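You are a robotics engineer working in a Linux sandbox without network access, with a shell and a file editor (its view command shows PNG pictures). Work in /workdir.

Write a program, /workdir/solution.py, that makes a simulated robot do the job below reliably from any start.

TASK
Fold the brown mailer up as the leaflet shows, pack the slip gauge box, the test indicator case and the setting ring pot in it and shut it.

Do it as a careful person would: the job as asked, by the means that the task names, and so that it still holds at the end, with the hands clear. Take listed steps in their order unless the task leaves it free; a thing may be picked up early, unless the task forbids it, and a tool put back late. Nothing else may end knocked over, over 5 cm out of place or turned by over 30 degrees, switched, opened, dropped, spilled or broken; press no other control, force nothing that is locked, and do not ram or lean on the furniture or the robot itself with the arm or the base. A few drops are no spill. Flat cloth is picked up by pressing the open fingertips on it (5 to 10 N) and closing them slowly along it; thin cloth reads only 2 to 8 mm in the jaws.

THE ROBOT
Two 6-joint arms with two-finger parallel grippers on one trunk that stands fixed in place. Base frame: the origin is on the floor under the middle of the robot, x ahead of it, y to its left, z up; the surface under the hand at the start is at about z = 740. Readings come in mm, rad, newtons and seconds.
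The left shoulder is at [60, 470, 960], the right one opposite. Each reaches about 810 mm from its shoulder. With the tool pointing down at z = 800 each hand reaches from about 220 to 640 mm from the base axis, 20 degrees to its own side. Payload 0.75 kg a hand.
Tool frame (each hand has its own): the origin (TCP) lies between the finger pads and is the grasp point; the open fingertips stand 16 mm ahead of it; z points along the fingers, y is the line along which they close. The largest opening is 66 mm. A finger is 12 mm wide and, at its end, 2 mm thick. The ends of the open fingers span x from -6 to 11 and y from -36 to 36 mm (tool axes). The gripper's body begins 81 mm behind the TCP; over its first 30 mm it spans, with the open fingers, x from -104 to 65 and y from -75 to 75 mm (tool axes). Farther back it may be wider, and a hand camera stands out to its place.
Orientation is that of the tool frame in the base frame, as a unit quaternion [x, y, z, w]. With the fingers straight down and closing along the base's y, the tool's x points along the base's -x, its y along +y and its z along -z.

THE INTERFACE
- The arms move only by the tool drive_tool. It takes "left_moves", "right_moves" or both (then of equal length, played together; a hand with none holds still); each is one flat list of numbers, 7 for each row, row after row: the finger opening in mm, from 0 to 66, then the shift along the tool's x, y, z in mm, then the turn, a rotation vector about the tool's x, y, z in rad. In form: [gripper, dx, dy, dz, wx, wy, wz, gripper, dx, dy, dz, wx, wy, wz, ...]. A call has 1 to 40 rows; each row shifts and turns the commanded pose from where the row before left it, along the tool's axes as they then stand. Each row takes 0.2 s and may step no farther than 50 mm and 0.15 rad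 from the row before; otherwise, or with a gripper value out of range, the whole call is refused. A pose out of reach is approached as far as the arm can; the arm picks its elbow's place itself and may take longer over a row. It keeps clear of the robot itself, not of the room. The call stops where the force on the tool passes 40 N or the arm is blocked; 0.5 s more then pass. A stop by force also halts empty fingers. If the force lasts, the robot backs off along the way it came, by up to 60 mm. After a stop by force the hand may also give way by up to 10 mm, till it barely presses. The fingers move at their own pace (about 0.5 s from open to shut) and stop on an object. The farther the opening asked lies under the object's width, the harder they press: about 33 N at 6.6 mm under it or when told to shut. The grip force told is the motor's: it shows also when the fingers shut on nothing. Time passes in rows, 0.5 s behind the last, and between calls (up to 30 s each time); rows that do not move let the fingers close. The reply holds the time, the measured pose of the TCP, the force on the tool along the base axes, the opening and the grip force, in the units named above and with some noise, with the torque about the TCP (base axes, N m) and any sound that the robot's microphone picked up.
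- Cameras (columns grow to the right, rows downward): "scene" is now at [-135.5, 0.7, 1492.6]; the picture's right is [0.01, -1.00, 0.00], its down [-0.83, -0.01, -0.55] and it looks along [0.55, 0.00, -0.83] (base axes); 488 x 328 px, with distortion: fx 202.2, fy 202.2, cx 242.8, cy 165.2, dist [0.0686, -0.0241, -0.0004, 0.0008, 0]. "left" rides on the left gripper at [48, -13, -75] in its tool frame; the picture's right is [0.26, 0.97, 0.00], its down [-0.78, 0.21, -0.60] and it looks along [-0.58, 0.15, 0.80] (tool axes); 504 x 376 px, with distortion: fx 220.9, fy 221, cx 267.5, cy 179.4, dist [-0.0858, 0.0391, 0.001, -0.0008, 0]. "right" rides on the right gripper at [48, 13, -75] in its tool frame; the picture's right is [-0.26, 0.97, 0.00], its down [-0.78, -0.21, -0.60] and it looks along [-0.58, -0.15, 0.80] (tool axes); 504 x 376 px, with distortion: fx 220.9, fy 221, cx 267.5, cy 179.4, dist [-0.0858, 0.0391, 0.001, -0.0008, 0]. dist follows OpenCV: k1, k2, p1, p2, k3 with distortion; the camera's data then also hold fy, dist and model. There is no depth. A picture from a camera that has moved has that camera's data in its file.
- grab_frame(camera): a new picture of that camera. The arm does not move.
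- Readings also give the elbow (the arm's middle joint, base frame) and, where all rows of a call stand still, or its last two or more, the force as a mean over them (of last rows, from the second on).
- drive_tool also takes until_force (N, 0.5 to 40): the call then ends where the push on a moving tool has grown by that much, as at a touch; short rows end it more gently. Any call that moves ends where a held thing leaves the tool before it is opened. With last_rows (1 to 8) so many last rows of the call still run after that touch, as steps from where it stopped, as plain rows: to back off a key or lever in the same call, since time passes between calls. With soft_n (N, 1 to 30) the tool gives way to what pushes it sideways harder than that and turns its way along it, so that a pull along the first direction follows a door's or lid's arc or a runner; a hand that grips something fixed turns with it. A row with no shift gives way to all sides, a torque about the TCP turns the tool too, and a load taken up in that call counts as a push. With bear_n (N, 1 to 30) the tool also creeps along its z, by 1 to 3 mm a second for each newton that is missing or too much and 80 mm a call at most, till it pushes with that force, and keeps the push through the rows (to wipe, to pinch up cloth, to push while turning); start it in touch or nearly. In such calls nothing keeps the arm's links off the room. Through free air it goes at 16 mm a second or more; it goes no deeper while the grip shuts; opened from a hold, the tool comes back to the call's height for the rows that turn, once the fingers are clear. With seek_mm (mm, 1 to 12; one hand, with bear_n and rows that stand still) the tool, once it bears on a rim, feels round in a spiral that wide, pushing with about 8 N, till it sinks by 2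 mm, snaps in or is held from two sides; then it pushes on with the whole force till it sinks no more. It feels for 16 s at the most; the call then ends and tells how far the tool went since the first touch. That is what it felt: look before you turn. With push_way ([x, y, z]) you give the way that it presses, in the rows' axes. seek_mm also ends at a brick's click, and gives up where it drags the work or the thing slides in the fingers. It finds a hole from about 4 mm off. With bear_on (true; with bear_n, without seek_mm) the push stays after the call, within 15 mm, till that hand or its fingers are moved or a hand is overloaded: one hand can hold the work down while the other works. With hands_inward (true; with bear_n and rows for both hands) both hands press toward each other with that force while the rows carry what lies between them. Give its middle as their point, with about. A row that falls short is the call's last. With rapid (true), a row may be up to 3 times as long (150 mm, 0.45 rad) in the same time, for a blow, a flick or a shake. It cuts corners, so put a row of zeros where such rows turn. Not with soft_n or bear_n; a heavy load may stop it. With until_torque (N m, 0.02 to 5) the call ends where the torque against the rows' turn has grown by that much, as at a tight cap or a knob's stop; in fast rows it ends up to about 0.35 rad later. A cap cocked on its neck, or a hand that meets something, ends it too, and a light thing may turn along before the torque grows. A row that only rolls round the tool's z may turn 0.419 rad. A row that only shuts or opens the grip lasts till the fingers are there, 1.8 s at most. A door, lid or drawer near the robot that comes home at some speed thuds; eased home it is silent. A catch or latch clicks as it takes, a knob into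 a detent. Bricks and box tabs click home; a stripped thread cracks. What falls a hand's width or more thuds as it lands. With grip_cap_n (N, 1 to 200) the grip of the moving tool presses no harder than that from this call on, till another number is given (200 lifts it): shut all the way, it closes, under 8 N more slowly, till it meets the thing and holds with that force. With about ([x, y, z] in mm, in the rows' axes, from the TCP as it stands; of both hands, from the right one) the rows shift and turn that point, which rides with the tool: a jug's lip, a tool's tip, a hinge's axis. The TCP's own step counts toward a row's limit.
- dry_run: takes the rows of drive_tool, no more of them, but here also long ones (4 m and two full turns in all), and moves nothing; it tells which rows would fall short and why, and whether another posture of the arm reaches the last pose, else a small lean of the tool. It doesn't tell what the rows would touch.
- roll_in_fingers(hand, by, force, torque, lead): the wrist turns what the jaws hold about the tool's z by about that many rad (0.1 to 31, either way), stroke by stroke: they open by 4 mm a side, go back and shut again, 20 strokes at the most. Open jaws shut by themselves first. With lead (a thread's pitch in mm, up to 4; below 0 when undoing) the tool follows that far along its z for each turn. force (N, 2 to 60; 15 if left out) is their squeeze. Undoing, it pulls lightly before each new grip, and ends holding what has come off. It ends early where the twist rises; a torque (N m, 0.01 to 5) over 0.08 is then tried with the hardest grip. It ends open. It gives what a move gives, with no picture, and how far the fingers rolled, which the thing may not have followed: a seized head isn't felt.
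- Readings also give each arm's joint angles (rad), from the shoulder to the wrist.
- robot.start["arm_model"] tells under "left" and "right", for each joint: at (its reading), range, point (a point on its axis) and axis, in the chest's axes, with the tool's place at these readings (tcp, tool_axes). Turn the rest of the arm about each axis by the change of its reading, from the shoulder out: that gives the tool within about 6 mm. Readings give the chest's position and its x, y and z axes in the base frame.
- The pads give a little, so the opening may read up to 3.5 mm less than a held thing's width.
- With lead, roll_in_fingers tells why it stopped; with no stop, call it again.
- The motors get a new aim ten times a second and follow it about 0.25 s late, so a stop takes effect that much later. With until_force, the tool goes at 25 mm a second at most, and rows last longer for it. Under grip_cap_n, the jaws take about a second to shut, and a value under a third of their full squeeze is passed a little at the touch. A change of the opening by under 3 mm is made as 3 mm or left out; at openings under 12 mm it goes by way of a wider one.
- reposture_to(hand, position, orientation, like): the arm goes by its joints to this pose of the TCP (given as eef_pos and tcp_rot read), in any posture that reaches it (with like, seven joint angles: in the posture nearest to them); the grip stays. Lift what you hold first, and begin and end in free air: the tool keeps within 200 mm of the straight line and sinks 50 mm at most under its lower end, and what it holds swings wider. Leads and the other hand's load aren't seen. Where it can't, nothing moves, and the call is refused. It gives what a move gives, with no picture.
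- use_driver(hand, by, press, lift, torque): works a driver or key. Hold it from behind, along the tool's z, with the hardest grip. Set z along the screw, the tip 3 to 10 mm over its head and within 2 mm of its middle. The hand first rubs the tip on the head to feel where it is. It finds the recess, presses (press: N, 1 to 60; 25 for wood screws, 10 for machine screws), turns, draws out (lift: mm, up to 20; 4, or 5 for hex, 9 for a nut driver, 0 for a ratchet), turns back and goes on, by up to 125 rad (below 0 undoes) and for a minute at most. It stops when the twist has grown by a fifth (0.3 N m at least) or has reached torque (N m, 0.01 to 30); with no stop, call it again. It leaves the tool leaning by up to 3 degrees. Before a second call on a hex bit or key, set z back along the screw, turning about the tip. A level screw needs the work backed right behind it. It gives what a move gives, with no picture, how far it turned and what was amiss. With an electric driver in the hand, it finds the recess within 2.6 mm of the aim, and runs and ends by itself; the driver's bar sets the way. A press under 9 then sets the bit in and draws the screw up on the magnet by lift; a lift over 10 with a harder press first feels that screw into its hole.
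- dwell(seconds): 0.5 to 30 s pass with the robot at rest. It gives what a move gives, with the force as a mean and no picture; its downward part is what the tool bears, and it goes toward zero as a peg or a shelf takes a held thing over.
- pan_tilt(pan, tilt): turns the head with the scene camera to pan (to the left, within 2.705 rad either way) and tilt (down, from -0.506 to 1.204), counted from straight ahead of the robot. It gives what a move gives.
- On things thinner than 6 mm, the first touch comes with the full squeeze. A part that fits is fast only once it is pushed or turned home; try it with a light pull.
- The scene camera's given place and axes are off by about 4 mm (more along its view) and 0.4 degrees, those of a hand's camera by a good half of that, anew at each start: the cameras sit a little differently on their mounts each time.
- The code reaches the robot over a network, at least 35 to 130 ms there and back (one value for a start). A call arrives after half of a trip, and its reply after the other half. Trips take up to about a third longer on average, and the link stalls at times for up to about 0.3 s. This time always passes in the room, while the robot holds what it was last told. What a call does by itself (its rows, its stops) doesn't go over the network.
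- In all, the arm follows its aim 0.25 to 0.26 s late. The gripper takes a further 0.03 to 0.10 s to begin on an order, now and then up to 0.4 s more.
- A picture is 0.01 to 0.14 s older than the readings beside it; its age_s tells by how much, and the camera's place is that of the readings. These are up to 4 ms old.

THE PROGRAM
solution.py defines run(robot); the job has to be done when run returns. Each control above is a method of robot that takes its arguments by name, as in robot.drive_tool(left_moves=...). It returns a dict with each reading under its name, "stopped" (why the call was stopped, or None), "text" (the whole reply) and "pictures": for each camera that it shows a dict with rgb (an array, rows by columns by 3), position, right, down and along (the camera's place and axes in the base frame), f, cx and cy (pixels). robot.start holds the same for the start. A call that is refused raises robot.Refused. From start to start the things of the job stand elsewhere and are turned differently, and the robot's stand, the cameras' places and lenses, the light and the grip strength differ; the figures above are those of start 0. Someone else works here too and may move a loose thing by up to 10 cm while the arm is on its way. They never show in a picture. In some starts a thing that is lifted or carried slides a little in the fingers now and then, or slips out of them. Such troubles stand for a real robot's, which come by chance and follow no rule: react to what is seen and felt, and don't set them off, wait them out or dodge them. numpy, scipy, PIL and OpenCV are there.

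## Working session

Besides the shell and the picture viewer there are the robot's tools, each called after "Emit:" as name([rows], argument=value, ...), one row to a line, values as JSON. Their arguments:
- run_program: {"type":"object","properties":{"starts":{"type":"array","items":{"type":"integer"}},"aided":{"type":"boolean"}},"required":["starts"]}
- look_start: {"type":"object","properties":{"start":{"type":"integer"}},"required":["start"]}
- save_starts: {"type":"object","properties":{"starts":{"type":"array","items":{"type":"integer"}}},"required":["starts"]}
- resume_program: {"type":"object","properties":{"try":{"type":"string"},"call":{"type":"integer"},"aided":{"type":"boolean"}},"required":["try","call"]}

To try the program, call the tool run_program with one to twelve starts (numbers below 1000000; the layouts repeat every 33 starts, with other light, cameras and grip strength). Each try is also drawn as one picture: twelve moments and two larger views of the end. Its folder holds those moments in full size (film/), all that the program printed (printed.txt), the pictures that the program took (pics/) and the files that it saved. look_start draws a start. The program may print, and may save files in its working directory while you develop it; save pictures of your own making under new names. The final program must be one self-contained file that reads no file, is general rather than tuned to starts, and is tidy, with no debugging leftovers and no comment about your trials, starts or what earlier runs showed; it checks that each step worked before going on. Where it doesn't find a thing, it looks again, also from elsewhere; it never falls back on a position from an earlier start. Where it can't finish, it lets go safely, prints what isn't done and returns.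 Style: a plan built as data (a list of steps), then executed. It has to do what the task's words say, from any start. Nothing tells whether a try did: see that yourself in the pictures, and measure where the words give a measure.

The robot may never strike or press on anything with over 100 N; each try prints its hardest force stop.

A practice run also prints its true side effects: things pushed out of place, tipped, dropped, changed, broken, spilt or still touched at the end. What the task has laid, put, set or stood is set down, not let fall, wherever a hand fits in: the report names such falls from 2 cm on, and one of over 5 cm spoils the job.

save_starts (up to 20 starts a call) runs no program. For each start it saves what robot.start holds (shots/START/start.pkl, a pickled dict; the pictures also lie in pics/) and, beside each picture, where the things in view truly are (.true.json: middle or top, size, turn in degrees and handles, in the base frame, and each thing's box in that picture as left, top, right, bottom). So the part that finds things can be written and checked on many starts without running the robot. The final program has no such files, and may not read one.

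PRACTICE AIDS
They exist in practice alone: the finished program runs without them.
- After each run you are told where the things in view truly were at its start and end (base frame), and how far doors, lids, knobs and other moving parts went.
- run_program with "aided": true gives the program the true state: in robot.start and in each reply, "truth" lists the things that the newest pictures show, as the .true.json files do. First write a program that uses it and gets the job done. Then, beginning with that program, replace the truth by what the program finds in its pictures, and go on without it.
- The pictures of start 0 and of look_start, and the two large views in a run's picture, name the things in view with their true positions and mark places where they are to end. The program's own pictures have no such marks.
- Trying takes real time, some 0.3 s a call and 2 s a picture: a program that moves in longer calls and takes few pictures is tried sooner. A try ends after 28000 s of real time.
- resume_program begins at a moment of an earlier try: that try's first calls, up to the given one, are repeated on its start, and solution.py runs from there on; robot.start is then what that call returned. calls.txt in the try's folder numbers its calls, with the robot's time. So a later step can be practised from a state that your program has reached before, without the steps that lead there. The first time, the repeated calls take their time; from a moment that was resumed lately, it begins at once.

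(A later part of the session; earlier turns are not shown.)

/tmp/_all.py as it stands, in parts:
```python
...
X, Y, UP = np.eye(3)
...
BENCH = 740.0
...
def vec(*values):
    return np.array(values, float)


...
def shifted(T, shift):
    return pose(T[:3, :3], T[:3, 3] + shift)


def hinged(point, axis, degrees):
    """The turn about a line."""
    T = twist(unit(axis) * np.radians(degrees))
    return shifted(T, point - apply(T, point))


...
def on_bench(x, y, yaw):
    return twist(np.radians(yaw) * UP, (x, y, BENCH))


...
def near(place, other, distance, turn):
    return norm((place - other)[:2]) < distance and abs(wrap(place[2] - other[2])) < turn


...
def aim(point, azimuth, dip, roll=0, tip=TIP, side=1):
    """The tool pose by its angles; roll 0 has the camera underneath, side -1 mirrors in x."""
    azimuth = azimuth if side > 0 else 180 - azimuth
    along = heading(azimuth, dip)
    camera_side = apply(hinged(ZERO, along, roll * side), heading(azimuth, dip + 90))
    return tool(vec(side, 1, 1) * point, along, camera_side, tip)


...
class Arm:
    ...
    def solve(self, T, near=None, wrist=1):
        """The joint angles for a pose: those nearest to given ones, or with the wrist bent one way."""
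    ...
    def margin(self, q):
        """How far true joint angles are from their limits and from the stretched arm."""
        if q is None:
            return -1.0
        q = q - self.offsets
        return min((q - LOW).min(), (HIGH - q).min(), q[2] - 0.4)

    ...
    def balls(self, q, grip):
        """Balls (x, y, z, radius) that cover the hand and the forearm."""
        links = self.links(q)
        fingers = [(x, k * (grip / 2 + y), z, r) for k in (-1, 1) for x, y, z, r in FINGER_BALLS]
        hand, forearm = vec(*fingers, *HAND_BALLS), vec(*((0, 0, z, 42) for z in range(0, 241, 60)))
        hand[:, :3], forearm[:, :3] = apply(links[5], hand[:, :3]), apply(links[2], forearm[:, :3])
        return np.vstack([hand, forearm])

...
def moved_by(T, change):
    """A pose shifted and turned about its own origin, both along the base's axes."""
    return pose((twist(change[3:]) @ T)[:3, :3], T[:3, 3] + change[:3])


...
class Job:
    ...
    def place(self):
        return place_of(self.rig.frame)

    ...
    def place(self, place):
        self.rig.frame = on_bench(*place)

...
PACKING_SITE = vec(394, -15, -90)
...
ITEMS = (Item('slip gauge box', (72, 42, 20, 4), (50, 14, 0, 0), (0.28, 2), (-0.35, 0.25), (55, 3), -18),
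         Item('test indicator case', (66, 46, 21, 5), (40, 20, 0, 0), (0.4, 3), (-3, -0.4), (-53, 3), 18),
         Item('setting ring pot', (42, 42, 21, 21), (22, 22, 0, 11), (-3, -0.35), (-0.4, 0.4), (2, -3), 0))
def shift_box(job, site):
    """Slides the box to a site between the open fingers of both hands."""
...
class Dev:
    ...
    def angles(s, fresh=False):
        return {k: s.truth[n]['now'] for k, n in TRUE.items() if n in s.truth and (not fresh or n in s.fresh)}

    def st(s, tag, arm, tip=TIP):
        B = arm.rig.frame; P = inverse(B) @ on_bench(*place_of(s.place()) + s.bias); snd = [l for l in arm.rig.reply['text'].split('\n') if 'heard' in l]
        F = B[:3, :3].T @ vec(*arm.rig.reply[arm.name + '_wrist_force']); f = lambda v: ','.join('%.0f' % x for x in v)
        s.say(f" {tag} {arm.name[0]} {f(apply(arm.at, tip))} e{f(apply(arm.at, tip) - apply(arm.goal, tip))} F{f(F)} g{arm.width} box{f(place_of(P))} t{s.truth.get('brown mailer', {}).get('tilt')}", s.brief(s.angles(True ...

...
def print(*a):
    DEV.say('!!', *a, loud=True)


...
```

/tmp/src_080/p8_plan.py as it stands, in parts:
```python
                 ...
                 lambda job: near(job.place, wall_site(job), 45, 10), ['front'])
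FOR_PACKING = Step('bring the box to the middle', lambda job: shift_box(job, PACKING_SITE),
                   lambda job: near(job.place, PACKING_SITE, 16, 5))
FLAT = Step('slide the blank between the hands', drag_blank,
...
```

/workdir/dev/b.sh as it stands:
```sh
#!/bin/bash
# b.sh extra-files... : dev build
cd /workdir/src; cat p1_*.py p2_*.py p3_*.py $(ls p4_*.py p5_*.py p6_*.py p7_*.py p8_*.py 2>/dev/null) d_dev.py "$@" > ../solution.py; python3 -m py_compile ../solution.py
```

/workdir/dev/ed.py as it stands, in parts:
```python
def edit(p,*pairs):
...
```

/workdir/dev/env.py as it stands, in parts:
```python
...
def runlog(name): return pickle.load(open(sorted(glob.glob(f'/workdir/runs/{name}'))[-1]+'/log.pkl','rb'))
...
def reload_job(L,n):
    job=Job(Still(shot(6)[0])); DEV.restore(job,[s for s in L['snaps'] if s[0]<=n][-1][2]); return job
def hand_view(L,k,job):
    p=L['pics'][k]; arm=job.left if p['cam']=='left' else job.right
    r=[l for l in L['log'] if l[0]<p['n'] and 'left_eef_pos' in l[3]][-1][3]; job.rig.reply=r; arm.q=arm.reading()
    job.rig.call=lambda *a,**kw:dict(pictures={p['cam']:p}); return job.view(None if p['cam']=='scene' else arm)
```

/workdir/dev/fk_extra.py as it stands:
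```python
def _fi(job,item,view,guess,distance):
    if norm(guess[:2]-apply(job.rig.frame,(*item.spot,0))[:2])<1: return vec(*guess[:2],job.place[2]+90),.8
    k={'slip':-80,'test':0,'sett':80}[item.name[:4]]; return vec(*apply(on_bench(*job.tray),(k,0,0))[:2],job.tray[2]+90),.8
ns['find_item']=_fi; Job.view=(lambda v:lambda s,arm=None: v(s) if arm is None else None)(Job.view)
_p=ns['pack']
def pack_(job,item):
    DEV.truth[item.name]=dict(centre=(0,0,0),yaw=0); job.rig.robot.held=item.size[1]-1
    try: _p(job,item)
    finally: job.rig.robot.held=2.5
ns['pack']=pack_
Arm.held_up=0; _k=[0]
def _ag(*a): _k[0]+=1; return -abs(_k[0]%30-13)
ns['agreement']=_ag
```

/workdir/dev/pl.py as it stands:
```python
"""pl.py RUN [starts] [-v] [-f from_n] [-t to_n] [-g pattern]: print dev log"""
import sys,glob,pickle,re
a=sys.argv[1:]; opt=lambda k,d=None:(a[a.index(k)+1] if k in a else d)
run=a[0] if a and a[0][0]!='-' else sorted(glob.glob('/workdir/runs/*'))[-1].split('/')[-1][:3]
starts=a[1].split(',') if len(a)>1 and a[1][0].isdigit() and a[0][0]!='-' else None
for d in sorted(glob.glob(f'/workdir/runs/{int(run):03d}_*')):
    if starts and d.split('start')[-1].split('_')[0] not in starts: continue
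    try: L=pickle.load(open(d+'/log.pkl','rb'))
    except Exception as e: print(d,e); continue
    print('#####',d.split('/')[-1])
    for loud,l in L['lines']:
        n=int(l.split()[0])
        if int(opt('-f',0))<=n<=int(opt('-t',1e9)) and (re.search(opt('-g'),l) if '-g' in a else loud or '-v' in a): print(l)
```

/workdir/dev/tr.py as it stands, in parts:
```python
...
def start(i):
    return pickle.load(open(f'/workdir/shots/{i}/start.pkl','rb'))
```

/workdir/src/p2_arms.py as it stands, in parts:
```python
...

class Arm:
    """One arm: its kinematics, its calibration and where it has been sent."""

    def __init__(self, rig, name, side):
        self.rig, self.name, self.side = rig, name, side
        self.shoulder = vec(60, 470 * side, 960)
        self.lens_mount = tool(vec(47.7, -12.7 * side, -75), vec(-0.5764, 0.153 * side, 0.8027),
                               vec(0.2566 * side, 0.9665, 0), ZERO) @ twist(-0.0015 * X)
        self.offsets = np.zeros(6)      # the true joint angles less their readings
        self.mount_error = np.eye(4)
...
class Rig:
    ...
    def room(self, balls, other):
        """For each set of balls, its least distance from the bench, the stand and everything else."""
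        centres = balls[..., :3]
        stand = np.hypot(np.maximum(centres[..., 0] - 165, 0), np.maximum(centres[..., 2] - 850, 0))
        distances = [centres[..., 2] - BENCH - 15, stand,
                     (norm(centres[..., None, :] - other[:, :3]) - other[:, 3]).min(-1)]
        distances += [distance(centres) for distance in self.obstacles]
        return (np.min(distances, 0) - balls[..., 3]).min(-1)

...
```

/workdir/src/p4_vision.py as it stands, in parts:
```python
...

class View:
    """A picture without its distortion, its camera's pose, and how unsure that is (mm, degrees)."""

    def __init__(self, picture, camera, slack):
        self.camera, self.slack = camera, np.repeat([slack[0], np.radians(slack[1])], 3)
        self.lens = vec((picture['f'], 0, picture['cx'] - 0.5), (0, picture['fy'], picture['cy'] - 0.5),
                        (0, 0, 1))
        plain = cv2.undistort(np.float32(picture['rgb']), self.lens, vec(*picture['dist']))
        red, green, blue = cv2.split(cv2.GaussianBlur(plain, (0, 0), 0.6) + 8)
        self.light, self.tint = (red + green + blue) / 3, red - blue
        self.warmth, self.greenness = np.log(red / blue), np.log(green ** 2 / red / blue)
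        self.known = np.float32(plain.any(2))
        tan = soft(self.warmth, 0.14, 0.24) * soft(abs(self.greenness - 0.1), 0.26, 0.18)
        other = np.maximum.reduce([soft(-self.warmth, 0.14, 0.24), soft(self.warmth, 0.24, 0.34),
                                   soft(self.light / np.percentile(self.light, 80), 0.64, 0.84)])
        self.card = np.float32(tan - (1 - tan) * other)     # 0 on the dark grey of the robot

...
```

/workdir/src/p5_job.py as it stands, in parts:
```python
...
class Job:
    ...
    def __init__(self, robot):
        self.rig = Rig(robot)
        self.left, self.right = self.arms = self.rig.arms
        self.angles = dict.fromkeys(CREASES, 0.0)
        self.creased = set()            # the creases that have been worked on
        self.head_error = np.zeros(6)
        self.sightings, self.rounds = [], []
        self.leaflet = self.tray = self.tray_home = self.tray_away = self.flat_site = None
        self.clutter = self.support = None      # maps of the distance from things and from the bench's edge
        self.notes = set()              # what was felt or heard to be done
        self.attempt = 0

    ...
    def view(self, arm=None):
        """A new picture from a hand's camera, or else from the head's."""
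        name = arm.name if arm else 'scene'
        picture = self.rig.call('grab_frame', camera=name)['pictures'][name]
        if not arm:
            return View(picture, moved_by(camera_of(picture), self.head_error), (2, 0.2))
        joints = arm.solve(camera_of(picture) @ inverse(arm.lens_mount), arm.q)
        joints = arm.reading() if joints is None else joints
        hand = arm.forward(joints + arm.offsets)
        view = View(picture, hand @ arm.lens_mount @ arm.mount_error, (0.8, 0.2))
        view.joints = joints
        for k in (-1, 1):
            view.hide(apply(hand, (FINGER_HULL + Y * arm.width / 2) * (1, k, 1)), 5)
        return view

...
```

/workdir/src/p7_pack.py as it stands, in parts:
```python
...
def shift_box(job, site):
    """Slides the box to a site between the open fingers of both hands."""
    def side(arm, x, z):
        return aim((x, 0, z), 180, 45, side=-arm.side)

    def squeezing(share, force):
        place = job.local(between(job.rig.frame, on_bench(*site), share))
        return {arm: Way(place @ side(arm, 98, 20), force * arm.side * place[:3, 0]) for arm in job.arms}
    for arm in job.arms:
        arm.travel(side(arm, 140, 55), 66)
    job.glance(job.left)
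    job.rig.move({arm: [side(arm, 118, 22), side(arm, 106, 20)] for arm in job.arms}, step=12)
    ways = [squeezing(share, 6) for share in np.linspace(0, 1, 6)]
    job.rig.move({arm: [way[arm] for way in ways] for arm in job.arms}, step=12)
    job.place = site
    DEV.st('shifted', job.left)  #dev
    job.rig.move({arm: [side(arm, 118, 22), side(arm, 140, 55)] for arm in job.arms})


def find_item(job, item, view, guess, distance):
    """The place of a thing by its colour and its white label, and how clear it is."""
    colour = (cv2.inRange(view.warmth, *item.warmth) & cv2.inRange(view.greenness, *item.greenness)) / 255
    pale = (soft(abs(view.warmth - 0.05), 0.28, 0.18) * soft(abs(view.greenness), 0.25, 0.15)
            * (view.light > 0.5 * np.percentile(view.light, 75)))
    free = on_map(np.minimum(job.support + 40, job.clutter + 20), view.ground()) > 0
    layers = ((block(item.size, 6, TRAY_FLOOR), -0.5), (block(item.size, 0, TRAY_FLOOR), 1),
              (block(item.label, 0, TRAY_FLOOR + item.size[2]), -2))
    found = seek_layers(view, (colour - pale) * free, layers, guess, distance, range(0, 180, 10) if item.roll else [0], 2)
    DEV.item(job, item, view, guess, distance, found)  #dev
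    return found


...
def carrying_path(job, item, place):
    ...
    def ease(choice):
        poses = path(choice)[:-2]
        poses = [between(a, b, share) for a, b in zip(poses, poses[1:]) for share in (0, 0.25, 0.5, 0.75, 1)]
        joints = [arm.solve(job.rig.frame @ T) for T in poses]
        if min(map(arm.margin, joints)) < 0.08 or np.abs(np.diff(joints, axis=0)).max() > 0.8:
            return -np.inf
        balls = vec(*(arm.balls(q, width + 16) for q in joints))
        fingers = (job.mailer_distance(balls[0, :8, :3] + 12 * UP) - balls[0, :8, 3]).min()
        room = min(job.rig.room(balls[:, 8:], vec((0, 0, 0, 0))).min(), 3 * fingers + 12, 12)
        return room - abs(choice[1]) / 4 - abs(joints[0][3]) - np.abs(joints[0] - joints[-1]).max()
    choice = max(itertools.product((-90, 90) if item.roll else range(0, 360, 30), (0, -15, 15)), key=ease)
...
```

```bash
cd /workdir && cat > /tmp/q.py <<'E'
exec(open('/workdir/dev/env.py').read())
L=runlog('080_start72')
for n,name,k,r,*_ in L['log']:
    if 464<=n<=467: print(n,name,r.get('left_eef_pos'),[l for l in r['text'].split('\n') if 'short' in l or 'row' in l][:3])
job=reload_job(L,456); print(job.tray,job.tray_home,job.leaflet,job.left.offsets)
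item=ITEMS[2]; place=vec(200.3,338,0); arm=job.left; width=42
grasp=aim(9.5*UP,90,62)
for az in range(0,360,30):
  for roll in (0,-15,15):
    T=on_bench(*place[:2],az)@hinged(12*UP,Y,roll)@grasp; T=shifted(T,4*UP)
    q=arm.solve(T)
    if arm.margin(q)<0.08: continue
    b=arm.balls(q,58); st=np.hypot(np.maximum(b[:,0]-165,0),np.maximum(b[:,2]-850,0))-b[:,3]
    qr=q-arm.offsets; b2=arm.balls(qr,58); st2=np.hypot(np.maximum(b2[:,0]-165,0),np.maximum(b2[:,2]-850,0))-b2[:,3]
    print(az,roll,T[:3,2],'stand fingers %.0f hand %.0f (#%d) | read %.0f %.0f'%(st[:8].min(),st[8:].min(),st[8:].argmin(),st2[:8].min(),st2[8:].min()),q)
E
python3 /tmp/q.py; ls runs/080_start72/film | head -20
```

```text
464 drive_tool [208.6, 346.3, 827.3] []
465 drive_tool [208.2, 346.3, 794.2] []
466 drive_tool [205.8, 345.9, 789.8] ["left hand out of reach, approached as far as the arm can: row 1 (row 1: the arm would meet the robot's body; short by 7.0 mm and 0.0 rad)"]
467 grab_frame None []
[277.7 340.7 180. ] [362.7  17.  174.5] [ 645. -145.  -16.] [-0. -0. -0.  0. -0.  0.]
0 0 [ 0.   0.5 -0.9] stand fingers -25 hand -27 (#3) | read -25 -27 [ 1.   0.3  2.4 -0.3  0.8  2.9]
0 -15 [ 0.2  0.5 -0.9] stand fingers -25 hand -34 (#2) | read -25 -34 [ 1.2  0.3  2.5 -0.6  0.8 -3. ]
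0 15 [-0.2  0.5 -0.9] stand fingers -15 hand -13 (#3) | read -14 -12 [ 0.9  0.4  2.3 -0.1  1.   2.5]
30 -15 [-0.   0.5 -0.9] stand fingers -25 hand -34 (#3) | read -25 -34 [ 1.   0.4  2.4 -0.3  0.9 -2.8]
30 15 [-0.4  0.3 -0.9] stand fingers 1 hand 8 (#3) | read -1 7 [0.7 0.4 2.3 0.1 1.  2.7]
60 -15 [-0.3  0.4 -0.9] stand fingers 4 hand 4 (#3) | read 3 2 [ 0.8  0.4  2.3 -0.1  1.  -2.7]
60 15 [-0.5  0.  -0.9] stand fingers 16 hand 32 (#3) | read 11 29 [0.5 0.4 2.4 0.3 0.9 2.8]
90 0 [-0.5  0.  -0.9] stand fingers 32 hand 35 (#4) | read 26 36 [ 0.5  0.3  2.4  0.3  0.9 -2.9]
90 -15 [-0.5  0.2 -0.9] stand fingers 32 hand 31 (#4) | read 28 30 [ 0.6  0.4  2.3  0.1  1.  -2.5]
90 15 [-0.5 -0.2 -0.9] stand fingers 32 hand 31 (#4) | read 24 31 [0.3 0.3 2.5 0.5 0.8 2.9]
120 0 [-0.4 -0.2 -0.9] stand fingers 11 hand 17 (#0) | read 7 15 [ 0.4  0.3  2.5  0.6  0.7 -2.8]
120 -15 [-0.5 -0.  -0.9] stand fingers 16 hand 32 (#0) | read 13 31 [ 0.5  0.4  2.4  0.3  0.9 -2.4]
120 15 [-0.3 -0.4 -0.9] stand fingers 4 hand 4 (#0) | read -0 1 [0.2 0.3 2.6 0.9 0.7 3. ]
150 0 [-0.2 -0.4 -0.9] stand fingers -14 hand -17 (#0) | read -19 -20 [ 0.2  0.2  2.7  0.9  0.6 -2.7]
150 -15 [-0.4 -0.3 -0.9] stand fingers 1 hand 8 (#0) | read -5 6 [ 0.3  0.3  2.5  0.6  0.8 -2.3]
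150 15 [-0.  -0.5 -0.9] stand fingers -25 hand -34 (#0) | read -25 -34 [0.1 0.2 2.8 1.5 0.5 2.8]
180 0 [-0.  -0.5 -0.9] stand fingers -25 hand -27 (#0) | read -25 -26 [ 0.2  0.2  2.9  1.6  0.5 -2.9]
180 -15 [-0.2 -0.5 -0.9] stand fingers -15 hand -13 (#0) | read -21 -14 [ 0.2  0.3  2.7  1.   0.6 -2.3]
180 15 [ 0.2 -0.5 -0.9] stand fingers -25 hand -34 (#0) | read -25 -34 [0.4 0.2 3.  2.5 0.6 2.5]
210 -15 [ 0.  -0.5 -0.9] stand fingers -25 hand -24 (#5) | read -25 -26 [ 0.2  0.2  2.9  1.8  0.5 -2.6]
240 15 [ 0.5 -0.  -0.9] stand fingers -25 hand -34 (#0) | read -25 -34 [ 1.3  0.2  2.9 -1.9  0.5  2.6]
270 0 [ 0.5 -0.  -0.9] stand fingers -17 hand -33 (#5) | read -16 -33 [ 1.3  0.2  2.9 -1.7  0.5  3. ]
270 -15 [ 0.5 -0.2 -0.9] stand fingers -17 hand -34 (#2) | read -19 -34 [ 1.1  0.2  3.  -2.6  0.7 -2.5]
270 15 [ 0.5  0.2 -0.9] stand fingers -17 hand -34 (#0) | read -15 -34 [ 1.3  0.3  2.7 -1.1  0.6  2.3]
300 0 [ 0.4  0.2 -0.9] stand fingers -25 hand -33 (#5) | read -25 -33 [ 1.3  0.2  2.7 -1.   0.6  2.8]
300 -15 [ 0.5  0.  -0.9] stand fingers -25 hand -34 (#2) | read -25 -34 [ 1.4  0.2  2.9 -1.6  0.5 -2.7]
300 15 [ 0.3  0.4 -0.9] stand fingers -25 hand -33 (#5) | read -22 -33 [ 1.2  0.3  2.5 -0.7  0.8  2.3]
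330 0 [ 0.2  0.4 -0.9] stand fingers -25 hand -33 (#5) | read -25 -33 [ 1.2  0.3  2.5 -0.6  0.7  2.8]
330 -15 [ 0.4  0.3 -0.9] stand fingers -25 hand -34 (#2) | read -25 -34 [ 1.3  0.3  2.7 -1.   0.6 -2.9]
330 15 [ 0.   0.5 -0.9] stand fingers -25 hand -24 (#5) | read -23 -23 [ 1.1  0.4  2.4 -0.4  0.9  2.4]
00_0s.png
01_104s.png
02_161s.png
03_305s.png
04_400s.png
05_485s.png
06_603s.png
07_679s.png
08_750s.png
09_825s.png
10_884s.png
11_942s.png
```

Emit:
save_starts(starts=[61,63,73,51,56,36,42,45,46,54,69,55,59,72,84,50,48,43,58,81])

```text
shots/61: start.pkl, pics/000_scene.true.json, pics/000_right.true.json, pics/000_left.true.json
shots/63: start.pkl, pics/000_scene.true.json, pics/000_right.true.json, pics/000_left.true.json
shots/73: start.pkl, pics/000_scene.true.json, pics/000_right.true.json, pics/000_left.true.json
shots/51: start.pkl, pics/000_scene.true.json, pics/000_right.true.json, pics/000_left.true.json
shots/56: start.pkl, pics/000_scene.true.json, pics/000_right.true.json, pics/000_left.true.json
shots/36: start.pkl, pics/000_scene.true.json, pics/000_right.true.json, pics/000_left.true.json
shots/42: start.pkl, pics/000_scene.true.json, pics/000_right.true.json, pics/000_left.true.json
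shots/45: start.pkl, pics/000_scene.true.json, pics/000_right.true.json, pics/000_left.true.json
shots/46: start.pkl, pics/000_scene.true.json, pics/000_right.true.json, pics/000_left.true.json
shots/54: start.pkl, pics/000_scene.true.json, pics/000_right.true.json, pics/000_left.true.json
shots/69: start.pkl, pics/000_scene.true.json, pics/000_right.true.json, pics/000_left.true.json
shots/55: start.pkl, pics/000_scene.true.json, pics/000_right.true.json, pics/000_left.true.json
shots/59: start.pkl, pics/000_scene.true.json, pics/000_right.true.json, pics/000_left.true.json
shots/72: start.pkl, pics/000_scene.true.json, pics/000_right.true.json, pics/000_left.true.json
shots/84: start.pkl, pics/000_scene.true.json, pics/000_right.true.json, pics/000_left.true.json
shots/50: start.pkl, pics/000_scene.true.json, pics/000_right.true.json, pics/000_left.true.json
shots/48: start.pkl, pics/000_scene.true.json, pics/000_right.true.json, pics/000_left.true.json
shots/43: start.pkl, pics/000_scene.true.json, pics/000_right.true.json, pics/000_left.true.json
shots/58: start.pkl, pics/000_scene.true.json, pics/000_right.true.json, pics/000_left.true.json
shots/81: start.pkl, pics/000_scene.true.json, pics/000_right.true.json, pics/000_left.true.json
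```

```bash
cd /workdir && cat dev/fk.py | cut -c1-260; cat dev/scn.py | cut -c1-260; cat dev/trk.py | cut -c1-260
```

```text
"""offline dry run of solution.py from saved starts: fk.py START... ; vision is faked after the survey"""
import sys,pickle,json,glob,numpy as np,os
ns={}; exec(compile(open('/workdir/solution.py').read(),'/workdir/solution.py','exec'),ns); globals().update({k:v for k,v in ns.items() if k[0]!='_' and k!='print'})
class Fake:
    class Refused(Exception): pass
    def __init__(s,n):
        s.start=pickle.load(open(f'/workdir/shots/{n}/start.pkl','rb')); s.true={t['name']:t for c in ('left','right','scene') for t in json.load(open(f'/workdir/shots/{n}/pics/000_{c}.true.json'))['things']}
        s.pic=s.start['pictures']['scene']
        for f in glob.glob(f'/workdir/runs/*_start{n}/log.pkl')[::-1]:
            if f.split('/')[-2]>='069':
                L=pickle.load(open(f,'rb'))
                if L['pics'] and L['pics'][0]['cam']=='scene' and L['pics'][0]['n']<8: s.pic=L['pics'][0]; break
        s.rig=Rig(s); s.q={a.name:a.reading() for a in s.rig.arms}; s.T={a.name:a.forward(a.reading()) for a in s.rig.arms}; s.g={'left':66,'right':66}; s.t=0; s.worst={}; s.job=None
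    def rep(s):
        r=dict(s.start,stopped=None,text='heard: click',time_s=round(s.t,1))
        for a in s.rig.arms:
            h=a.name; q=a.solve(s.T[h],s.q[h])
            if q is None: raise RuntimeError('cmd unreachable')
            if np.abs(q-s.q[h]).max()>.5: DEV.say('JUMP',h,q,s.q[h],loud=True)
            s.q[h]=q; r[h+'_joint angles']=np.insert(q,2,0); r[h+'_eef_pos']=s.T[h][:3,3]; r[h+'_grip_width']=max(s.g[h],s.held)
        return r
    held=2.5
    def check(s):
        B=[a.balls(s.q[a.name],s.g[a.name]) for a in s.rig.arms]; A=np.vstack(B); c=A[:,:3]
        d=dict(stand=(np.hypot(np.maximum(c[:,0]-165,0),np.maximum(c[:,2]-850,0))-A[:,3]).min(),arms=(norm(B[0][:,None,:3]-B[1][:,:3])-B[0][:,None,3]-B[1][:,3]).min(),
               bench=min((b[8:,2]-b[8:,3]).min() for b in B)-BENCH,lim=100*min(a.margin(s.q[a.name]) for a in s.rig.arms))
        if s.job.leaflet is not None: d['leaf']=(s.job.leaflet_distance(c)-A[:,3]).min()
        for k,v in d.items():
            if v<min(s.worst.get((DEV.tag,k),99),4): s.worst[DEV.tag,k]=v
    def drive_tool(s,**k):
        R={h:np.reshape(k.get(h+'_moves',[]),(-1,7)) for h in ('left','right')}
        for i in range(max(map(len,R.values()))):
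            for h in R:
                if len(R[h]):
                    row=R[h][i]; assert np.linalg.norm(row[1:4])<=50 and np.linalg.norm(row[4:])<=0.15,(h,row)
                    s.T[h]=s.T[h]@twist(row[4:],row[1:4]); s.g[h]=row[0]
            s.rep(); s.check()
        s.t+=.5+max(len(v) for a,v in k.items() if 'moves' in a)/35
        return s.rep()
    def reposture_to(s,hand,position,orientation,like):
        s.T[hand]=pose(Rotation.from_quat(orientation).as_matrix(),position); s.q[hand]=np.delete(np.array(like),2); s.t+=3; return s.rep()
    def grab_frame(s,camera): s.t+=.3; return dict(text='',pictures={camera:s.pic if camera=='scene' else s.start['pictures'][camera]})
    def dwell(s,seconds): s.t+=seconds; return s.rep()
    def __getattr__(s,n): return lambda **k: s.rep()
def look(job,creases=()):
    for a in job.arms: job.withdraw(a)
    return [None]*3
def cal(job): job.rounds.append(job.place)
Job.look=look; Job.glance=lambda *a,**k:None; ns['find_tray']=lambda *a:None; ns['cover']=lambda *a:0
ns['PLAN'][:]=[p._replace(act=cal) if p.act==Job.calibrate else p for p in PLAN]
DEV.angles=lambda f=0:dict(back=24); DEV.before=lambda *a:None; DEV.save=lambda:None; DEV.trouble=lambda j:None
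_i=Job.__init__
def init(j,r): _i(j,r); r.job=j
Job.__init__=init
if os.path.exists('/workdir/dev/fk_extra.py'): exec(open('/workdir/dev/fk_extra.py').read())
v='-v' in sys.argv
for n in [int(a) for a in sys.argv[1:] if a!='-v'] or range(33):
    DEV.__init__(); F=Fake(n); run(F); j=F.job
    print(n,'t %.0f'%F.t,'leaf',j.leaflet,'tray',j.tray_home,j.tray_away,'drags',sum('== slide the blank' in l for _,l in DEV.lines),{k[0][-12:]+':'+k[1]:round(x) for k,x in F.worst.items()})
    for loud,l in DEV.lines:
        if v and loud or '!!' in l and 'is folded' not in l or 'JUMP' in l or 'Trace' in l: print('    ',l)
"""margins of the scans at the true state"""
import sys; A=sys.argv[1:]; sys.argv=sys.argv[:1]+[a for a in A if '=' in a]; __name__='x'
exec(open('/workdir/dev/trk.py').read())
rows=[]
for d in sorted(sum((glob.glob(f'/workdir/runs/{r}*') for r in A if '=' not in r),[])):
    L=pickle.load(open(d+'/log.pkl','rb'))
    for k in L['looks']:
        if k['kind']!='look' or not k['creases']: continue
        place,ang=k['true']; V=views_of(L,k); ang={**k['angles'],**ang}
        f=fit_rim(V,place,ang,np.r_[12,12,4,np.zeros(len(CREASES))],(9,6,4,3)); out=[]
        for c in k['creases']:
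            if 'inner' in c or 'top' in c: continue
            mv=CARRIED[CREASES.index(c)]; g=np.arange(-50*('ear' in c),111,4.)
            sc=lambda a:agreement(V,folded({**ang,c:a},on_bench(*f.place)),mv)
            s0=max(sc(ang[c]+e) for e in (-1.5,0,1.5)); s=np.array([sc(a) for a in g]); far=abs(g-ang[c])>7; i=np.where(far,s,-1e9).argmax()
            out.append(f'{SHORT[c]}={ang[c]:.0f}:{s0-s[i]:.0f}@{g[i]:.0f}'); rows.append((c,s0-s[i]))
        print(d.split('/')[-1][4:],k['n'],k['tag'][:12],*out)
"""trk.py MODE [runs]: replay recorded looks through Job.track. MODE: rec (recorded prior), old (angles of the look before), far (moved)"""
import sys; args=sys.argv[1:]
exec(open('/workdir/dev/env.py').read())
for a in [a for a in args if '=' in a]: exec(a)
args=[a for a in args if '=' not in a]
def views_of(L,k):
    V=[]
    for i,c,s,kn in zip(k['pics'],k['cameras'],k['slack'],k['known']):
        v=View(L['pics'][i],c,(1,1)); v.slack=s; v.known=np.float32(np.unpackbits(np.frombuffer(zlib.decompress(kn),np.uint8))[:v.card.size].reshape(v.card.shape)); v.card*=v.known; V.append(v)
    return V
if __name__=='__main__':
  mode=args[0]; rng=np.random.default_rng(1); job=Job(Still(shot(6)[0])); DEV.before=lambda *a:None; DEV.after=lambda j,f:setattr(DEV,'fit',f); N=bad=0; T=[]; E=[]
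  for d in sorted(sum((glob.glob(f'/workdir/runs/{r}*') for r in args[1:]),[])):
    L=pickle.load(open(d+'/log.pkl','rb')); last={}
    for k in L['looks']:
        if k['kind']!='look': continue
        place,ang=k['true']; prev,last=last,ang
        if not k['creases'] and mode!='far' or not k['creased'] and rng.random()<.6: continue
        job.place=k['place']; job.angles=dict(k['angles']); job.creased=set(k['creased']); job.notes=k['notes']
        if 'stand the back' in k['tag']: k['creases']=k['creases']+['left back ear','right back ear']
        if 'back' in k['creased'] and k['angles']['back']>60: job.creased|={'left back ear','right back ear'}
        if mode=='old': job.angles.update({c:prev[c] for c in k['creases'] if c in prev})
        if mode=='far': a=rng.uniform(0,360); job.place=job.place+vec(cos(a),sin(a),0)*rng.uniform(25,100)+(0,0,rng.uniform(-20,20))
        V=views_of(L,k); t0=time.process_time(); ok=job.track(V,k['creases']); T.append(time.process_time()-t0); f=DEV.fit; e=f.place-place; e[2]=wrap(e[2])
        fresh={c for c in ang if k['stamp'].get(TRUE[c],-9)>k['n']-5}
        ea={c:f.angles[c]-v for c,v in ang.items() if c in fresh and abs(f.angles[c]-v)>(6 if 'top' not in c and 'inner' not in c else 14)}; N+=1; E.append(e)
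        if not ok or ea or norm(e[:2])>5 or abs(e[2])>2:
            bad+=1; print(d.split('/')[-1],k['n'],k['tag'],ok,e,np.round(f.shares,2)*100,' '.join(f'{SHORT[c]}={ang[c]:.0f}>{f.angles[c]:.0f}' for c in ea))
  print(mode,N,'bad',bad,'cpu mean %.1f max %.1f'%(np.mean(T),max(T)),'std',np.std(E,0))
```

```bash
cd /workdir && cat > /tmp/q.py <<'E'
exec(open('/workdir/dev/env.py').read())
out=pickle.load(open('/tmp/wb.pkl','rb'))
def lg(c): return vec(np.log(c[...,0]/c[...,2]), np.log(c[...,1]**2/c[...,0]/c[...,2]))
def grey(p):
    rgb=np.float32(p['rgb'][len(p['rgb'])*2//3:]).reshape(-1,3)+8
    return np.median(rgb[rgb.sum(1)<np.percentile(rgb.sum(1),50)],0)
def grey2(p):
    rgb=np.float32(p['rgb'][len(p['rgb'])*2//3:]).reshape(-1,3)+8
    return rgb[rgb.sum(1)<np.percentile(rgb.sum(1),50)].mean(0)
R={}
for s in sorted(map(int,os.listdir('/workdir/shots'))):
    st=pickle.load(open(f'/workdir/shots/{s}/start.pkl','rb'))
    for cam in ('scene','left','right'):
        g=grey2(st['pictures'][cam])
        if abs(lg(g)[0])>.17: print('cast',s,cam,lg(g)*100,g)
        if (s,cam) in out: R.setdefault(cam,[]).append([s,*np.median(out[s,cam][0],0)[:2],*(np.median(out[s,cam][0],0)[:2]-lg(g)),g.mean()])
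for cam,r in R.items():
    r=vec(*r); print(cam,len(r)); print(' mean',r.mean(0)[1:5]*100,'sd',r.std(0)[1:5]*100,'min',r.min(0)[1:5]*100,'max',r.max(0)[1:5]*100, r[:,5].min(),r[:,5].max())
E
python3 /tmp/q.py
```

```text
cast 8 right [19.1 -4.5] [52.5 46.7 43.4]
cast 14 right [28.2  5. ] [56.5 50.3 42.6]
cast 31 right [23.8  5.6] [62.6 57.1 49.3]
cast 36 right [19.6  2.9] [54.8 50.4 45. ]
cast 43 right [32.1  5.9] [58.4 51.2 42.4]
cast 55 right [22.3 -0.5] [58.1 51.8 46.5]
cast 59 right [18.1  3.4] [61.5 57.1 51.3]
cast 61 right [-33.6   8.3] [38.1 47.  53.3]
cast 63 left [-29.2  -0.9] [39.5 45.5 52.9]
cast 73 right [-28.1  -0.3] [33.  37.9 43.7]
scene 32
 mean [41.6 10.  39.6 11.3] sd [6.2 2.8 1.8 0.9] min [27.9  4.  35.7  9.7] max [53.  16.9 42.8 13.2] 67.38876342773438 108.1517105102539
left 32
 mean [41.9 10.5 45.4 16. ] sd [6.4 2.8 3.8 1.3] min [21.4  6.3 36.7 13.2] max [52.5 17.9 52.1 18.6] 33.70283889770508 60.7850341796875
right 32
 mean [39.8 10.6 35.8 11.7] sd [9.  2.6 7.8 3.1] min [ 7.3  5.9 12.1  2.3] max [57.  17.7 47.5 15. ] 37.464874267578125 61.82745361328125
```

```bash
cd /workdir && cat > /tmp/q.py <<'E'
exec(open('/workdir/dev/env.py').read())
out=pickle.load(open('/tmp/wb.pkl','rb'))
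def lg(c): return vec(np.log(c[...,0]/c[...,2]), np.log(c[...,1]**2/c[...,0]/c[...,2]))
S={s:pickle.load(open(f'/workdir/shots/{s}/start.pkl','rb')) for s in sorted(map(int,os.listdir('/workdir/shots')))}
for part,pc,f in ((.5,25,np.mean),(.5,15,np.mean),(.5,35,np.mean),(.66,25,np.mean),(.33,20,np.mean),(.5,25,np.median)):
  def grey2(p):
    rgb=cv2.blur(np.float32(p['rgb']),(3,3))[int(len(p['rgb'])*part):].reshape(-1,3)+8
    return f(rgb[rgb.sum(1)<np.percentile(rgb.sum(1),pc)],0)
  R={}; print(part,pc,f.__name__)
  for s,st in S.items():
    for cam in ('scene','left','right'):
        g=grey2(st['pictures'][cam])
        if (s,cam) in out: R.setdefault(cam,[]).append([s,*(np.median(out[s,cam][0],0)[:2]-lg(g)),g.mean()])
  for cam,r in R.items():
    r=vec(*r); print('  ',cam,'mean',r.mean(0)[1:3]*100,'sd',r.std(0)[1:3]*100,'min',r.min(0)[1:3]*100,'max',r.max(0)[1:3]*100, '%.0f %.0f'%(r[:,3].min(),r[:,3].max()))
E
python3 /tmp/q.py; cat dev/fk_extra.py | cut -c1-200; dev/b.sh; python3 dev/fk.py 2>&1 | cut -c1-200
```

```text
0.5 25 mean
   scene mean [39.8 11.6] sd [2. 1.] min [35.5  9.8] max [44.  13.9] 61 90
   left mean [43.9 15. ] sd [3.5 1.9] min [36.9 11.7] max [49.7 18.9] 28 45
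   right mean [43.1 14.1] sd [3.2 1.7] min [38.2 11.1] max [50.9 17.5] 28 44
0.5 15 mean
   scene mean [39.7 11.7] sd [2.3 1.2] min [35.   9.7] max [46.3 14.2] 52 76
   left mean [42.6 13.8] sd [3.4 1.9] min [36.  10.8] max [48.6 17.7] 25 40
   right mean [42.9 13.6] sd [3.6 2. ] min [38.2  9.6] max [52.8 17.7] 26 41
0.5 35 mean
   scene mean [39.8 11.6] sd [1.9 1. ] min [35.6  9.8] max [43.3 13.7] 65 100
   left mean [44.3 15.6] sd [3.6 1.8] min [36.3 12.7] max [50.2 19.6] 31 48
   right mean [43.6 14.8] sd [3.  1.5] min [38.5 11.7] max [50.4 17.8] 31 48
0.66 25 mean
   scene mean [39.5 11.3] sd [1.9 1. ] min [35.5  9.8] max [44.1 13.2] 58 97
   left mean [43.9 15.1] sd [3.5 1.9] min [37.2 12.3] max [50.  18.6] 27 44
   right mean [43.2 14.4] sd [3.5 1.8] min [37.7 11.2] max [52.  18.2] 28 44
0.33 20 mean
   scene mean [39.4 12.2] sd [2.8 1.2] min [31.4 10.1] max [44.9 14.9] 56 84
   left mean [44.2 15.2] sd [3.6 1.9] min [36.9 11.3] max [50.5 19.1] 28 44
   right mean [43.3 14.2] sd [3.2 1.6] min [38.2 11.3] max [50.5 17.3] 28 44
0.5 25 median
   scene mean [39.7 11.4] sd [1.9 1.3] min [35.3  8.2] max [43.1 14.3] 65 95
   left mean [45.2 15.5] sd [3.8 2.2] min [37.6 12.1] max [52.3 20.2] 28 47
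   right mean [43.6 14.3] sd [3.7 2.1] min [38.4 10.9] max [51.7 19.5] 29 45
def _fi(job,item,view,guess,distance):
    if norm(guess[:2]-apply(job.rig.frame,(*item.spot,0))[:2])<1: return vec(*guess[:2],job.place[2]+90),.8
    k={'slip':-80,'test':0,'sett':80}[item.name[:4]]; return vec(*apply(on_bench(*job.tray),(k,0,0))[:2],job.tray[2]+90),.8
ns['find_item']=_fi; Job.view=(lambda v:lambda s,arm=None: v(s) if arm is None else None)(Job.view)
_p=ns['pack']
def pack_(job,item):
    DEV.truth[item.name]=dict(centre=(0,0,0),yaw=0); job.rig.robot.held=item.size[1]-1
    try: _p(job,item)
    finally: job.rig.robot.held=2.5
ns['pack']=pack_
Arm.held_up=0; _k=[0]
def _ag(*a): _k[0]+=1; return -abs(_k[0]%30-13)
ns['agreement']=_ag
0 t 756 leaf [ 770. -230.   -4.] tray [439.7 136.   91. ] [394. 360. 180.] drags 3 {'back wall up:bench': -4, 'ings in and :stand': 3}
1 t 773 leaf [ 635. -255.   -4.] tray [444.3  84.7 171.5] [322. 360. 180.] drags 4 {'blank betwee:arms': -4, 'back wall up:bench': -4, 'ings in and :stand': 3}
2 t 756 leaf [ 730. -285.    2.] tray [512.   63.7 168. ] [382. 360. 180.] drags 3 {'back wall up:bench': -4, 'ings in and :stand': 3}
3 t 753 leaf [ 685. -185.  -10.] tray [449.   12.3 176. ] [322. 324. 180.] drags 3 {'back wall up:bench': -5, 'ings in and :stand': 3}
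4 t 758 leaf [ 740. -280.   -2.] tray [491.   40.3 177.5] [382. 372. 180.] drags 3 {'back wall up:bench': -3, 'ings in and :stand': 3}
5 t 757 leaf [ 830. -225.    0.] tray [474.7  59.    3. ] [388. 360.   0.] drags 3 {'blank betwee:arms': -5, 'back wall up:bench': -3, 'ings in and :stand': 3}
6 t 756 leaf [ 640. -145.  -16.] tray [360.3  21.7 176. ] [286. 324. 180.] drags 3 {'back wall up:bench': -3, 'back wall up:leaf': 1, 'ings in and :stand': 3}
7 t 742 leaf [725.  15.  30.] tray [484.  136.  174.5] [358. 360. 180.] drags 2 {'back wall up:bench': -5, 'ings in and :stand': 3}
8 t 739 leaf [740. -35. -16.] tray [379.  182.7  83. ] [388. 420.  90.] drags 2 {'back wall up:bench': -1, 'ings in and :stand': 3}
9 t 718 leaf [705. -75.   6.] tray [474.7 222.3 176. ] [370. 360. 180.] drags 2 {'back wall up:bench': -2, 'ings in and :stand': 3}
10 t 736 leaf [880.  15. -20.] tray [481.7 171.    1.5] [388. 360.   0.] drags 2 {'back wall up:bench': -2, 'ings in and :stand': 3}
11 t 739 leaf [ 740. -300.  -16.] tray [421.   40.3   1.5] [370. 318.   0.] drags 2 {'back wall up:bench': -5, 'ings in and :stand': 3}
12 t 759 leaf [ 670. -150.  -10.] tray [411.7 140.7   4.5] [322. 360.   0.] drags 3 {'back wall up:bench': -1, 'ings in and :stand': 3}
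13 t 759 leaf [ 720. -280.  -12.] tray [397.7  96.3 112. ] [382. 336. 180.] drags 3 {'back wall up:bench': 1, 'ings in and :stand': 3}
14 t 720 leaf [670.   0.   0.] tray [502.7 208.3 169.5] [322. 360. 180.] drags 2 {'back wall up:bench': -3, 'ings in and :stand': 3}
15 t 753 leaf [ 790. -175.    4.] tray [442.  101.  110.5] [400. 336. 180.] drags 3 {'back wall up:bench': -4, 'ings in and :stand': 3}
16 t 735 leaf [ 665. -175.   16.] tray [418.7 168.7   8. ] [334. 360.   0.] drags 2 {'back wall up:bench': -3, 'ings in and :stand': 3}
17 t 735 leaf [ 820. -100.   10.] tray [411.7 131.3  -1.5] [382. 360.   0.] drags 2 {'back wall up:bench': -5, 'ings in and :stand': 3}
18 t 760 leaf [ 755. -295.   20.] tray [449.   82.3   3. ] [382. 360.   0.] drags 3 {'back wall up:bench': -1, 'ings in and :stand': 3}
19 t 737 leaf [745. -70.  12.] tray [507.3 129.  169.5] [376. 360. 180.] drags 2 {'back wall up:bench': -3, 'ings in and :stand': 3}
20 t 737 leaf [895. -65.  -2.] tray [432.7 147.7  59. ] [376. 360.   0.] drags 2 {'back wall up:bench': -3, 'ings in and :stand': 3}
21 t 776 leaf [ 670. -210.   10.] tray [477.  59.   0.] [334. 360.   0.] drags 4 {'back wall up:bench': -2, 'ings in and :stand': 3}
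22 t 752 leaf [845. -70.  10.] tray [507.3 131.3   5. ] [382. 378.   0.] drags 3 {'back wall up:bench': -5, 'ings in and :stand': 3}
23 t 753 leaf [ 665. -120.  -10.] tray [467.7 152.3 173. ] [322. 360. 180.] drags 3 {'back wall up:bench': -4, 'ings in and :stand': 3}
24 t 722 leaf [805.  40.  10.] tray [474.7 238.7  -3. ] [370. 360.   0.] drags 2 {'back wall up:bench': -5, 'ings in and :stand': 3}
25 t 762 leaf [ 745. -295.    4.] tray [397.7  45.  177.5] [322. 360. 180.] drags 4 {'back wall up:bench': -4, 'ings in and :stand': 3}
26 t 717 leaf [700. -35.   6.] tray [502.7 227.  177.5] [322. 360. 180.] drags 2 {'back wall up:bench': -2, 'ings in and :stand': 3}
27 t 753 leaf [ 665. -270.   -4.] tray [372.   63.7   3.5] [310. 360.   0.] drags 3 {'back wall up:bench': -4, 'ings in and :stand': 3}
28 t 741 leaf [750.  20.   0.] tray [432.7 255.   73.5] [388. 420.  90.] drags 2 {'back wall up:bench': -3, 'ings in and :stand': 3}
29 t 719 leaf [ 700. -190.  -16.] tray [477.  210.7 161.5] [382. 360. 180.] drags 1 {'back wall up:bench': -2, 'ings in and :stand': 3}
30 t 753 leaf [ 735. -215.   -2.] tray [435.  159.3   6.5] [394. 360.   0.] drags 3 {'back wall up:bench': -2, 'ings in and :stand': 3}
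31 t 755 leaf [ 760. -150.    8.] tray [528.3  59.    5. ] [388. 360.   0.] drags 3 {'back wall up:bench': -5, 'ings in and :stand': 3}
32 t 739 leaf [790. -40.  20.] tray [498.  105.7 168. ] [346. 378. 180.] drags 2 {'back wall up:bench': -5, 'ings in and :stand': 3}
```

```bash
cd /workdir && cat dev/ed.py && cat > /tmp/e.py <<'E'
exec(open('/workdir/dev/ed.py').read())
edit('p4','''class View:
    """A picture without its distortion, its camera's pose, and how unsure that is (mm, degrees)."""

    def __init__(self, picture, camera, slack):
''','''def white_balance(picture):
    """The gains that take out a camera's colour cast, from the robot's own dark grey in its picture."""
    pixels = cv2.blur(np.float32(picture['rgb']), (3, 3))[len(picture['rgb']) // 2:].reshape(-1, 3) + 8
    grey = pixels[pixels.sum(1) < np.percentile(pixels.sum(1), 25)].mean(0)
    return grey.mean() / grey


class View:
    """A picture without distortion and cast, its camera's pose, and how unsure that is (mm, degrees)."""

    def __init__(self, picture, gains, camera, slack):
''','cv2.split(cv2.GaussianBlur(plain, (0, 0), 0.6) + 8)','cv2.split((cv2.GaussianBlur(plain, (0, 0), 0.6) + 8) * gains)',
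'abs(self.greenness - 0.1)','abs(self.greenness - 0.13)')
edit('p5','''        self.head_error = np.zeros(6)
''','''        self.gains = {name: white_balance(picture) for name, picture in robot.start['pictures'].items()}
        self.head_error = np.zeros(6)
''','View(picture, moved_by(','View(picture, self.gains[name], moved_by(','View(picture, hand @','View(picture, self.gains[name], hand @')
edit('p2','''        stand = np.hypot(np.maximum(centres[..., 0] - 165, 0), np.maximum(centres[..., 2] - 850, 0))
        distances = [centres[..., 2] - BENCH - 15, stand,
''','''        distances = [centres[..., 2] - BENCH - 15, stand_distance(centres),
''','''class Arm:
''','''def stand_distance(points):
    return np.hypot(np.maximum(points[..., 0] - 165, 0), np.maximum(points[..., 2] - 850, 0))


class Arm:
''')
edit('p7','''        room = min(job.rig.room(balls[:, 8:], vec((0, 0, 0, 0))).min(), 3 * fingers + 12, 12)
''','''        stand = (stand_distance(balls[0, :, :3]) - balls[0, :, 3]).min()
        room = min(job.rig.room(balls[:, 8:], vec((0, 0, 0, 0))).min(), 3 * fingers + 12, stand - 16, 12)
''','''    """Slides the box to a site between the open fingers of both hands."""''','''    """Pushes the box sideways to a site between the open fingers of both hands."""''',
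'''def find_item(''','''def centre_box(job):
    """Takes the box by its front wall as long as the lid's flaps leave room for a hand there."""
    upright = job.angles['lid'] < 10 and job.angles['tuck'] < 20
    (carry if upright else shift_box)(job, PACKING_SITE)


def find_item(''')
edit('p8','''lambda job: shift_box(job, PACKING_SITE),
                   lambda job: near(job.place, PACKING_SITE, 16, 5))''','''centre_box, lambda job: near(job.place, PACKING_SITE, 22, 5))''')
E
python3 /tmp/e.py; grep -n "FOR_PACKING =" -A2 /tmp/src_078/p8_plan.py
python3 - <<'E'
import re
s=open('/workdir/dev/trk.py').read()
s=s.replace("v=View(L['pics'][i],c,(1,1))","v=View(L['pics'][i],gains_of(L,L['pics'][i]['cam']),c,(1,1))")
open('/workdir/dev/trk.py','w').write(s)
s=open('/workdir/dev/env.py').read()
s+='''
WB=True
def gains_of(L,cam):
    if not WB: return np.float32([1,1,1])
    G=L.setdefault('G',{})
    if cam not in G: G[cam]=np.median([white_balance(p) for p in [p for p in L['pics'] if p['cam']==cam][:9]],0)
    return G[cam]
'''
s=s.replace("    job.rig.call=lambda","    job.gains={p['cam']:gains_of(L,p['cam'])}; job.rig.call=lambda")
open('/workdir/dev/env.py','w').write(s)
E
dev/b.sh; (python3 dev/trk.py rec 080 079_start63 > /tmp/a.txt &  python3 dev/trk.py rec WB=False 080 079_start63 > /tmp/b.txt; wait); cut -c1-170 /tmp/a.txt; echo; cut -c1-170 /tmp/b.txt
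```

```text
def edit(p,*pairs):
    p='/workdir/src/'+__import__('glob').glob(p+'*',root_dir='/workdir/src')[0]; s=open(p).read()
    for a,b in zip(pairs[::2],pairs[1::2]):
        if isinstance(a,tuple):
            i=s.index(a[0]); j=s.index(a[1],i+1) if a[1] else len(s); s=s[:i]+b+s[j:]
        else:
            assert s.count(a)==1,(p,a,s.count(a)); s=s.replace(a,b)
    open(p,'w').write(s)
15:FOR_PACKING = Step('bring the box to the middle', lambda job: carry(job, packing_site),
16-                   lambda job: near(job.place, packing_site(job), 16, 5) or job.angles['lid'] > 25)
17-FLAT = Step('slide the blank between the hands', drag_blank,
080_start73 198 break the front and ba True [3.8 4.4 0.2] [95. 94. 26.] 
080_start73 221 stand the back wall up True [-1.1  6.3  0.1] [90. 91. 36.] 
080_start73 238 turn the box to face t True [3.6 1.5 1. ] [93. 92. 30.] rbe=-45>-53
080_start73 267 fold the left ears in True [3.8 0.7 1.3] [94. 94. 20.] rbe=-45>-51
080_start73 331 roll the right wall an True [ 5.3 -1.7  1.1] [93. 91. 28.] rfe=90>98
080_start73 365 roll the left wall and True [ 6.2 -0.8  0.4] [86. 90. 27.] rfe=90>98
080_start73 474 crease the tuck flap True [ 5.  -0.7  0.2] [90. 91. 27.] rfe=90>96
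rec 91 bad 7 cpu mean 1.5 max 5.2 std [1.4 1.  0.5]

080_start61 198 break the front and ba False [ 0.8 -0.6 -0.6] [33. 52.  0.] F=42>4 B=25>63
080_start61 204 break the front and ba False [-0.3 -0.1 -0.7] [49. 58.  0.] B=25>98
080_start61 210 break the front and ba False [ 0.7 -0.8 -0.6] [31. 40.  0.] F=42>4 B=25>63
080_start73 221 stand the back wall up True [-3.1  6.9  0.2] [92. 81. 48.] 
080_start73 238 turn the box to face t True [ 4.3 -1.5  0.8] [93. 97. 21.] rbe=-45>92
080_start73 267 fold the left ears in True [ 3.6 -1.   1.3] [92. 95. 10.] rbe=-45>95
080_start73 291 fold the right ears in True [ 4.2 -0.7  0.8] [91. 96. 19.] rbe=-44>95
080_start73 331 roll the right wall an True [ 1.3 -0.6  1.2] [88. 92.  1.] rfe=90>99
080_start73 365 roll the left wall and True [ 1.7 -0.3  0.7] [87. 97.  0.] rfe=90>98
080_start73 474 crease the tuck flap True [ 6.8 -0.9  0.2] [89. 87. 39.] rfe=90>96
080_start84 565 shut the lid True [ 1.  -1.1 -0.2] [86. 97. 95.] L=92>81
rec 91 bad 11 cpu mean 1.6 max 5.1 std [1.3 0.9 0.5]
```

```bash
cd /workdir && grep -n "white_balance\|stand_distance\|centre_box" src/*.py | cut -c1-150; python3 dev/pl.py 080 73 -v -g 'cal |adjust' | cut -c1-200 | head -40
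```

```text
src/p2_arms.py:20:def stand_distance(points):
src/p2_arms.py:266:        distances = [centres[..., 2] - BENCH - 15, stand_distance(centres),
src/p4_vision.py:25:def white_balance(picture):
src/p5_job.py:59:        self.gains = {name: white_balance(picture) for name, picture in robot.start['pictures'].items()}
src/p7_pack.py:33:def centre_box(job):
src/p7_pack.py:95:        stand = (stand_distance(balls[0, :, :3]) - balls[0, :, 3]).min()
src/p8_plan.py:12:FOR_PACKING = Step('bring the box to the middle', centre_box, lambda job: near(job.place, PACKING_SITE, 22, 5))
##### 080_start73
8 cal left (0, 75, 0, 340) 0.90 173
11 cal left (-40, 60, -70, 330) 0.94 198
14 cal left (0, 88, -130, 300) 0.87 144
17 cal left (40, 60, -30, 330) 0.94 198
20 cal left (40, 75, 70, 280) 0.96 153
23 cal left (0, 88, 130, 300) 0.82 171
26 cal left (-40, 55, 60, 330) 0.89 161
29 cal left (-60, 65, 0, 300) 0.95 154
33 cal right (0, 75, 0, 340) 0.20 19
36 cal right (-40, 60, -70, 330) 0.22 22
39 cal right (0, 88, -130, 300) 0.49 29
42 cal right (40, 60, -30, 330) 0.23 18
45 cal right (40, 75, 70, 280) 0.20 24
48 cal right (0, 88, 130, 300) 0.28 37
51 cal right (-40, 55, 60, 330) 0.27 36
54 cal right (-60, 65, 0, 300) 0.23 27
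55 adjust n 8 rms 0.44 [-0.5 -0.1  0.4  1.1  0.8  0.5] [ 0. -0.  0.  0.  0.  0.] [-4.   1.3 -0.3]
119 cal left (0, 75, 0, 340) 0.91 204
122 cal left (-40, 60, -70, 330) 0.93 179
125 cal left (0, 88, -130, 300) 0.81 139
128 cal left (40, 60, -30, 330) 0.96 174
131 cal left (40, 75, 70, 280) 0.92 172
134 cal left (0, 88, 130, 300) 0.85 165
137 cal left (-40, 55, 60, 330) 0.96 185
140 cal left (-60, 65, 0, 300) 0.97 180
144 cal right (0, 75, 0, 340) 0.05 7
147 cal right (-40, 60, -70, 330) 0.18 15
150 cal right (0, 88, -130, 300) 0.15 13
153 cal right (40, 60, -30, 330) 0.06 11
156 cal right (40, 75, 70, 280) 0.12 15
159 cal right (0, 88, 130, 300) 0.29 22
162 cal right (-40, 55, 60, 330) 0.11 6
165 cal right (-60, 65, 0, 300) 0.12 11
166 adjust n 16 rms 0.64 [-0.5 -0.2  0.5  1.1  0.7  0.5] [ 0. -0. -0. -0. -0. -0.] [-3.5  0.1 -0.3]
```

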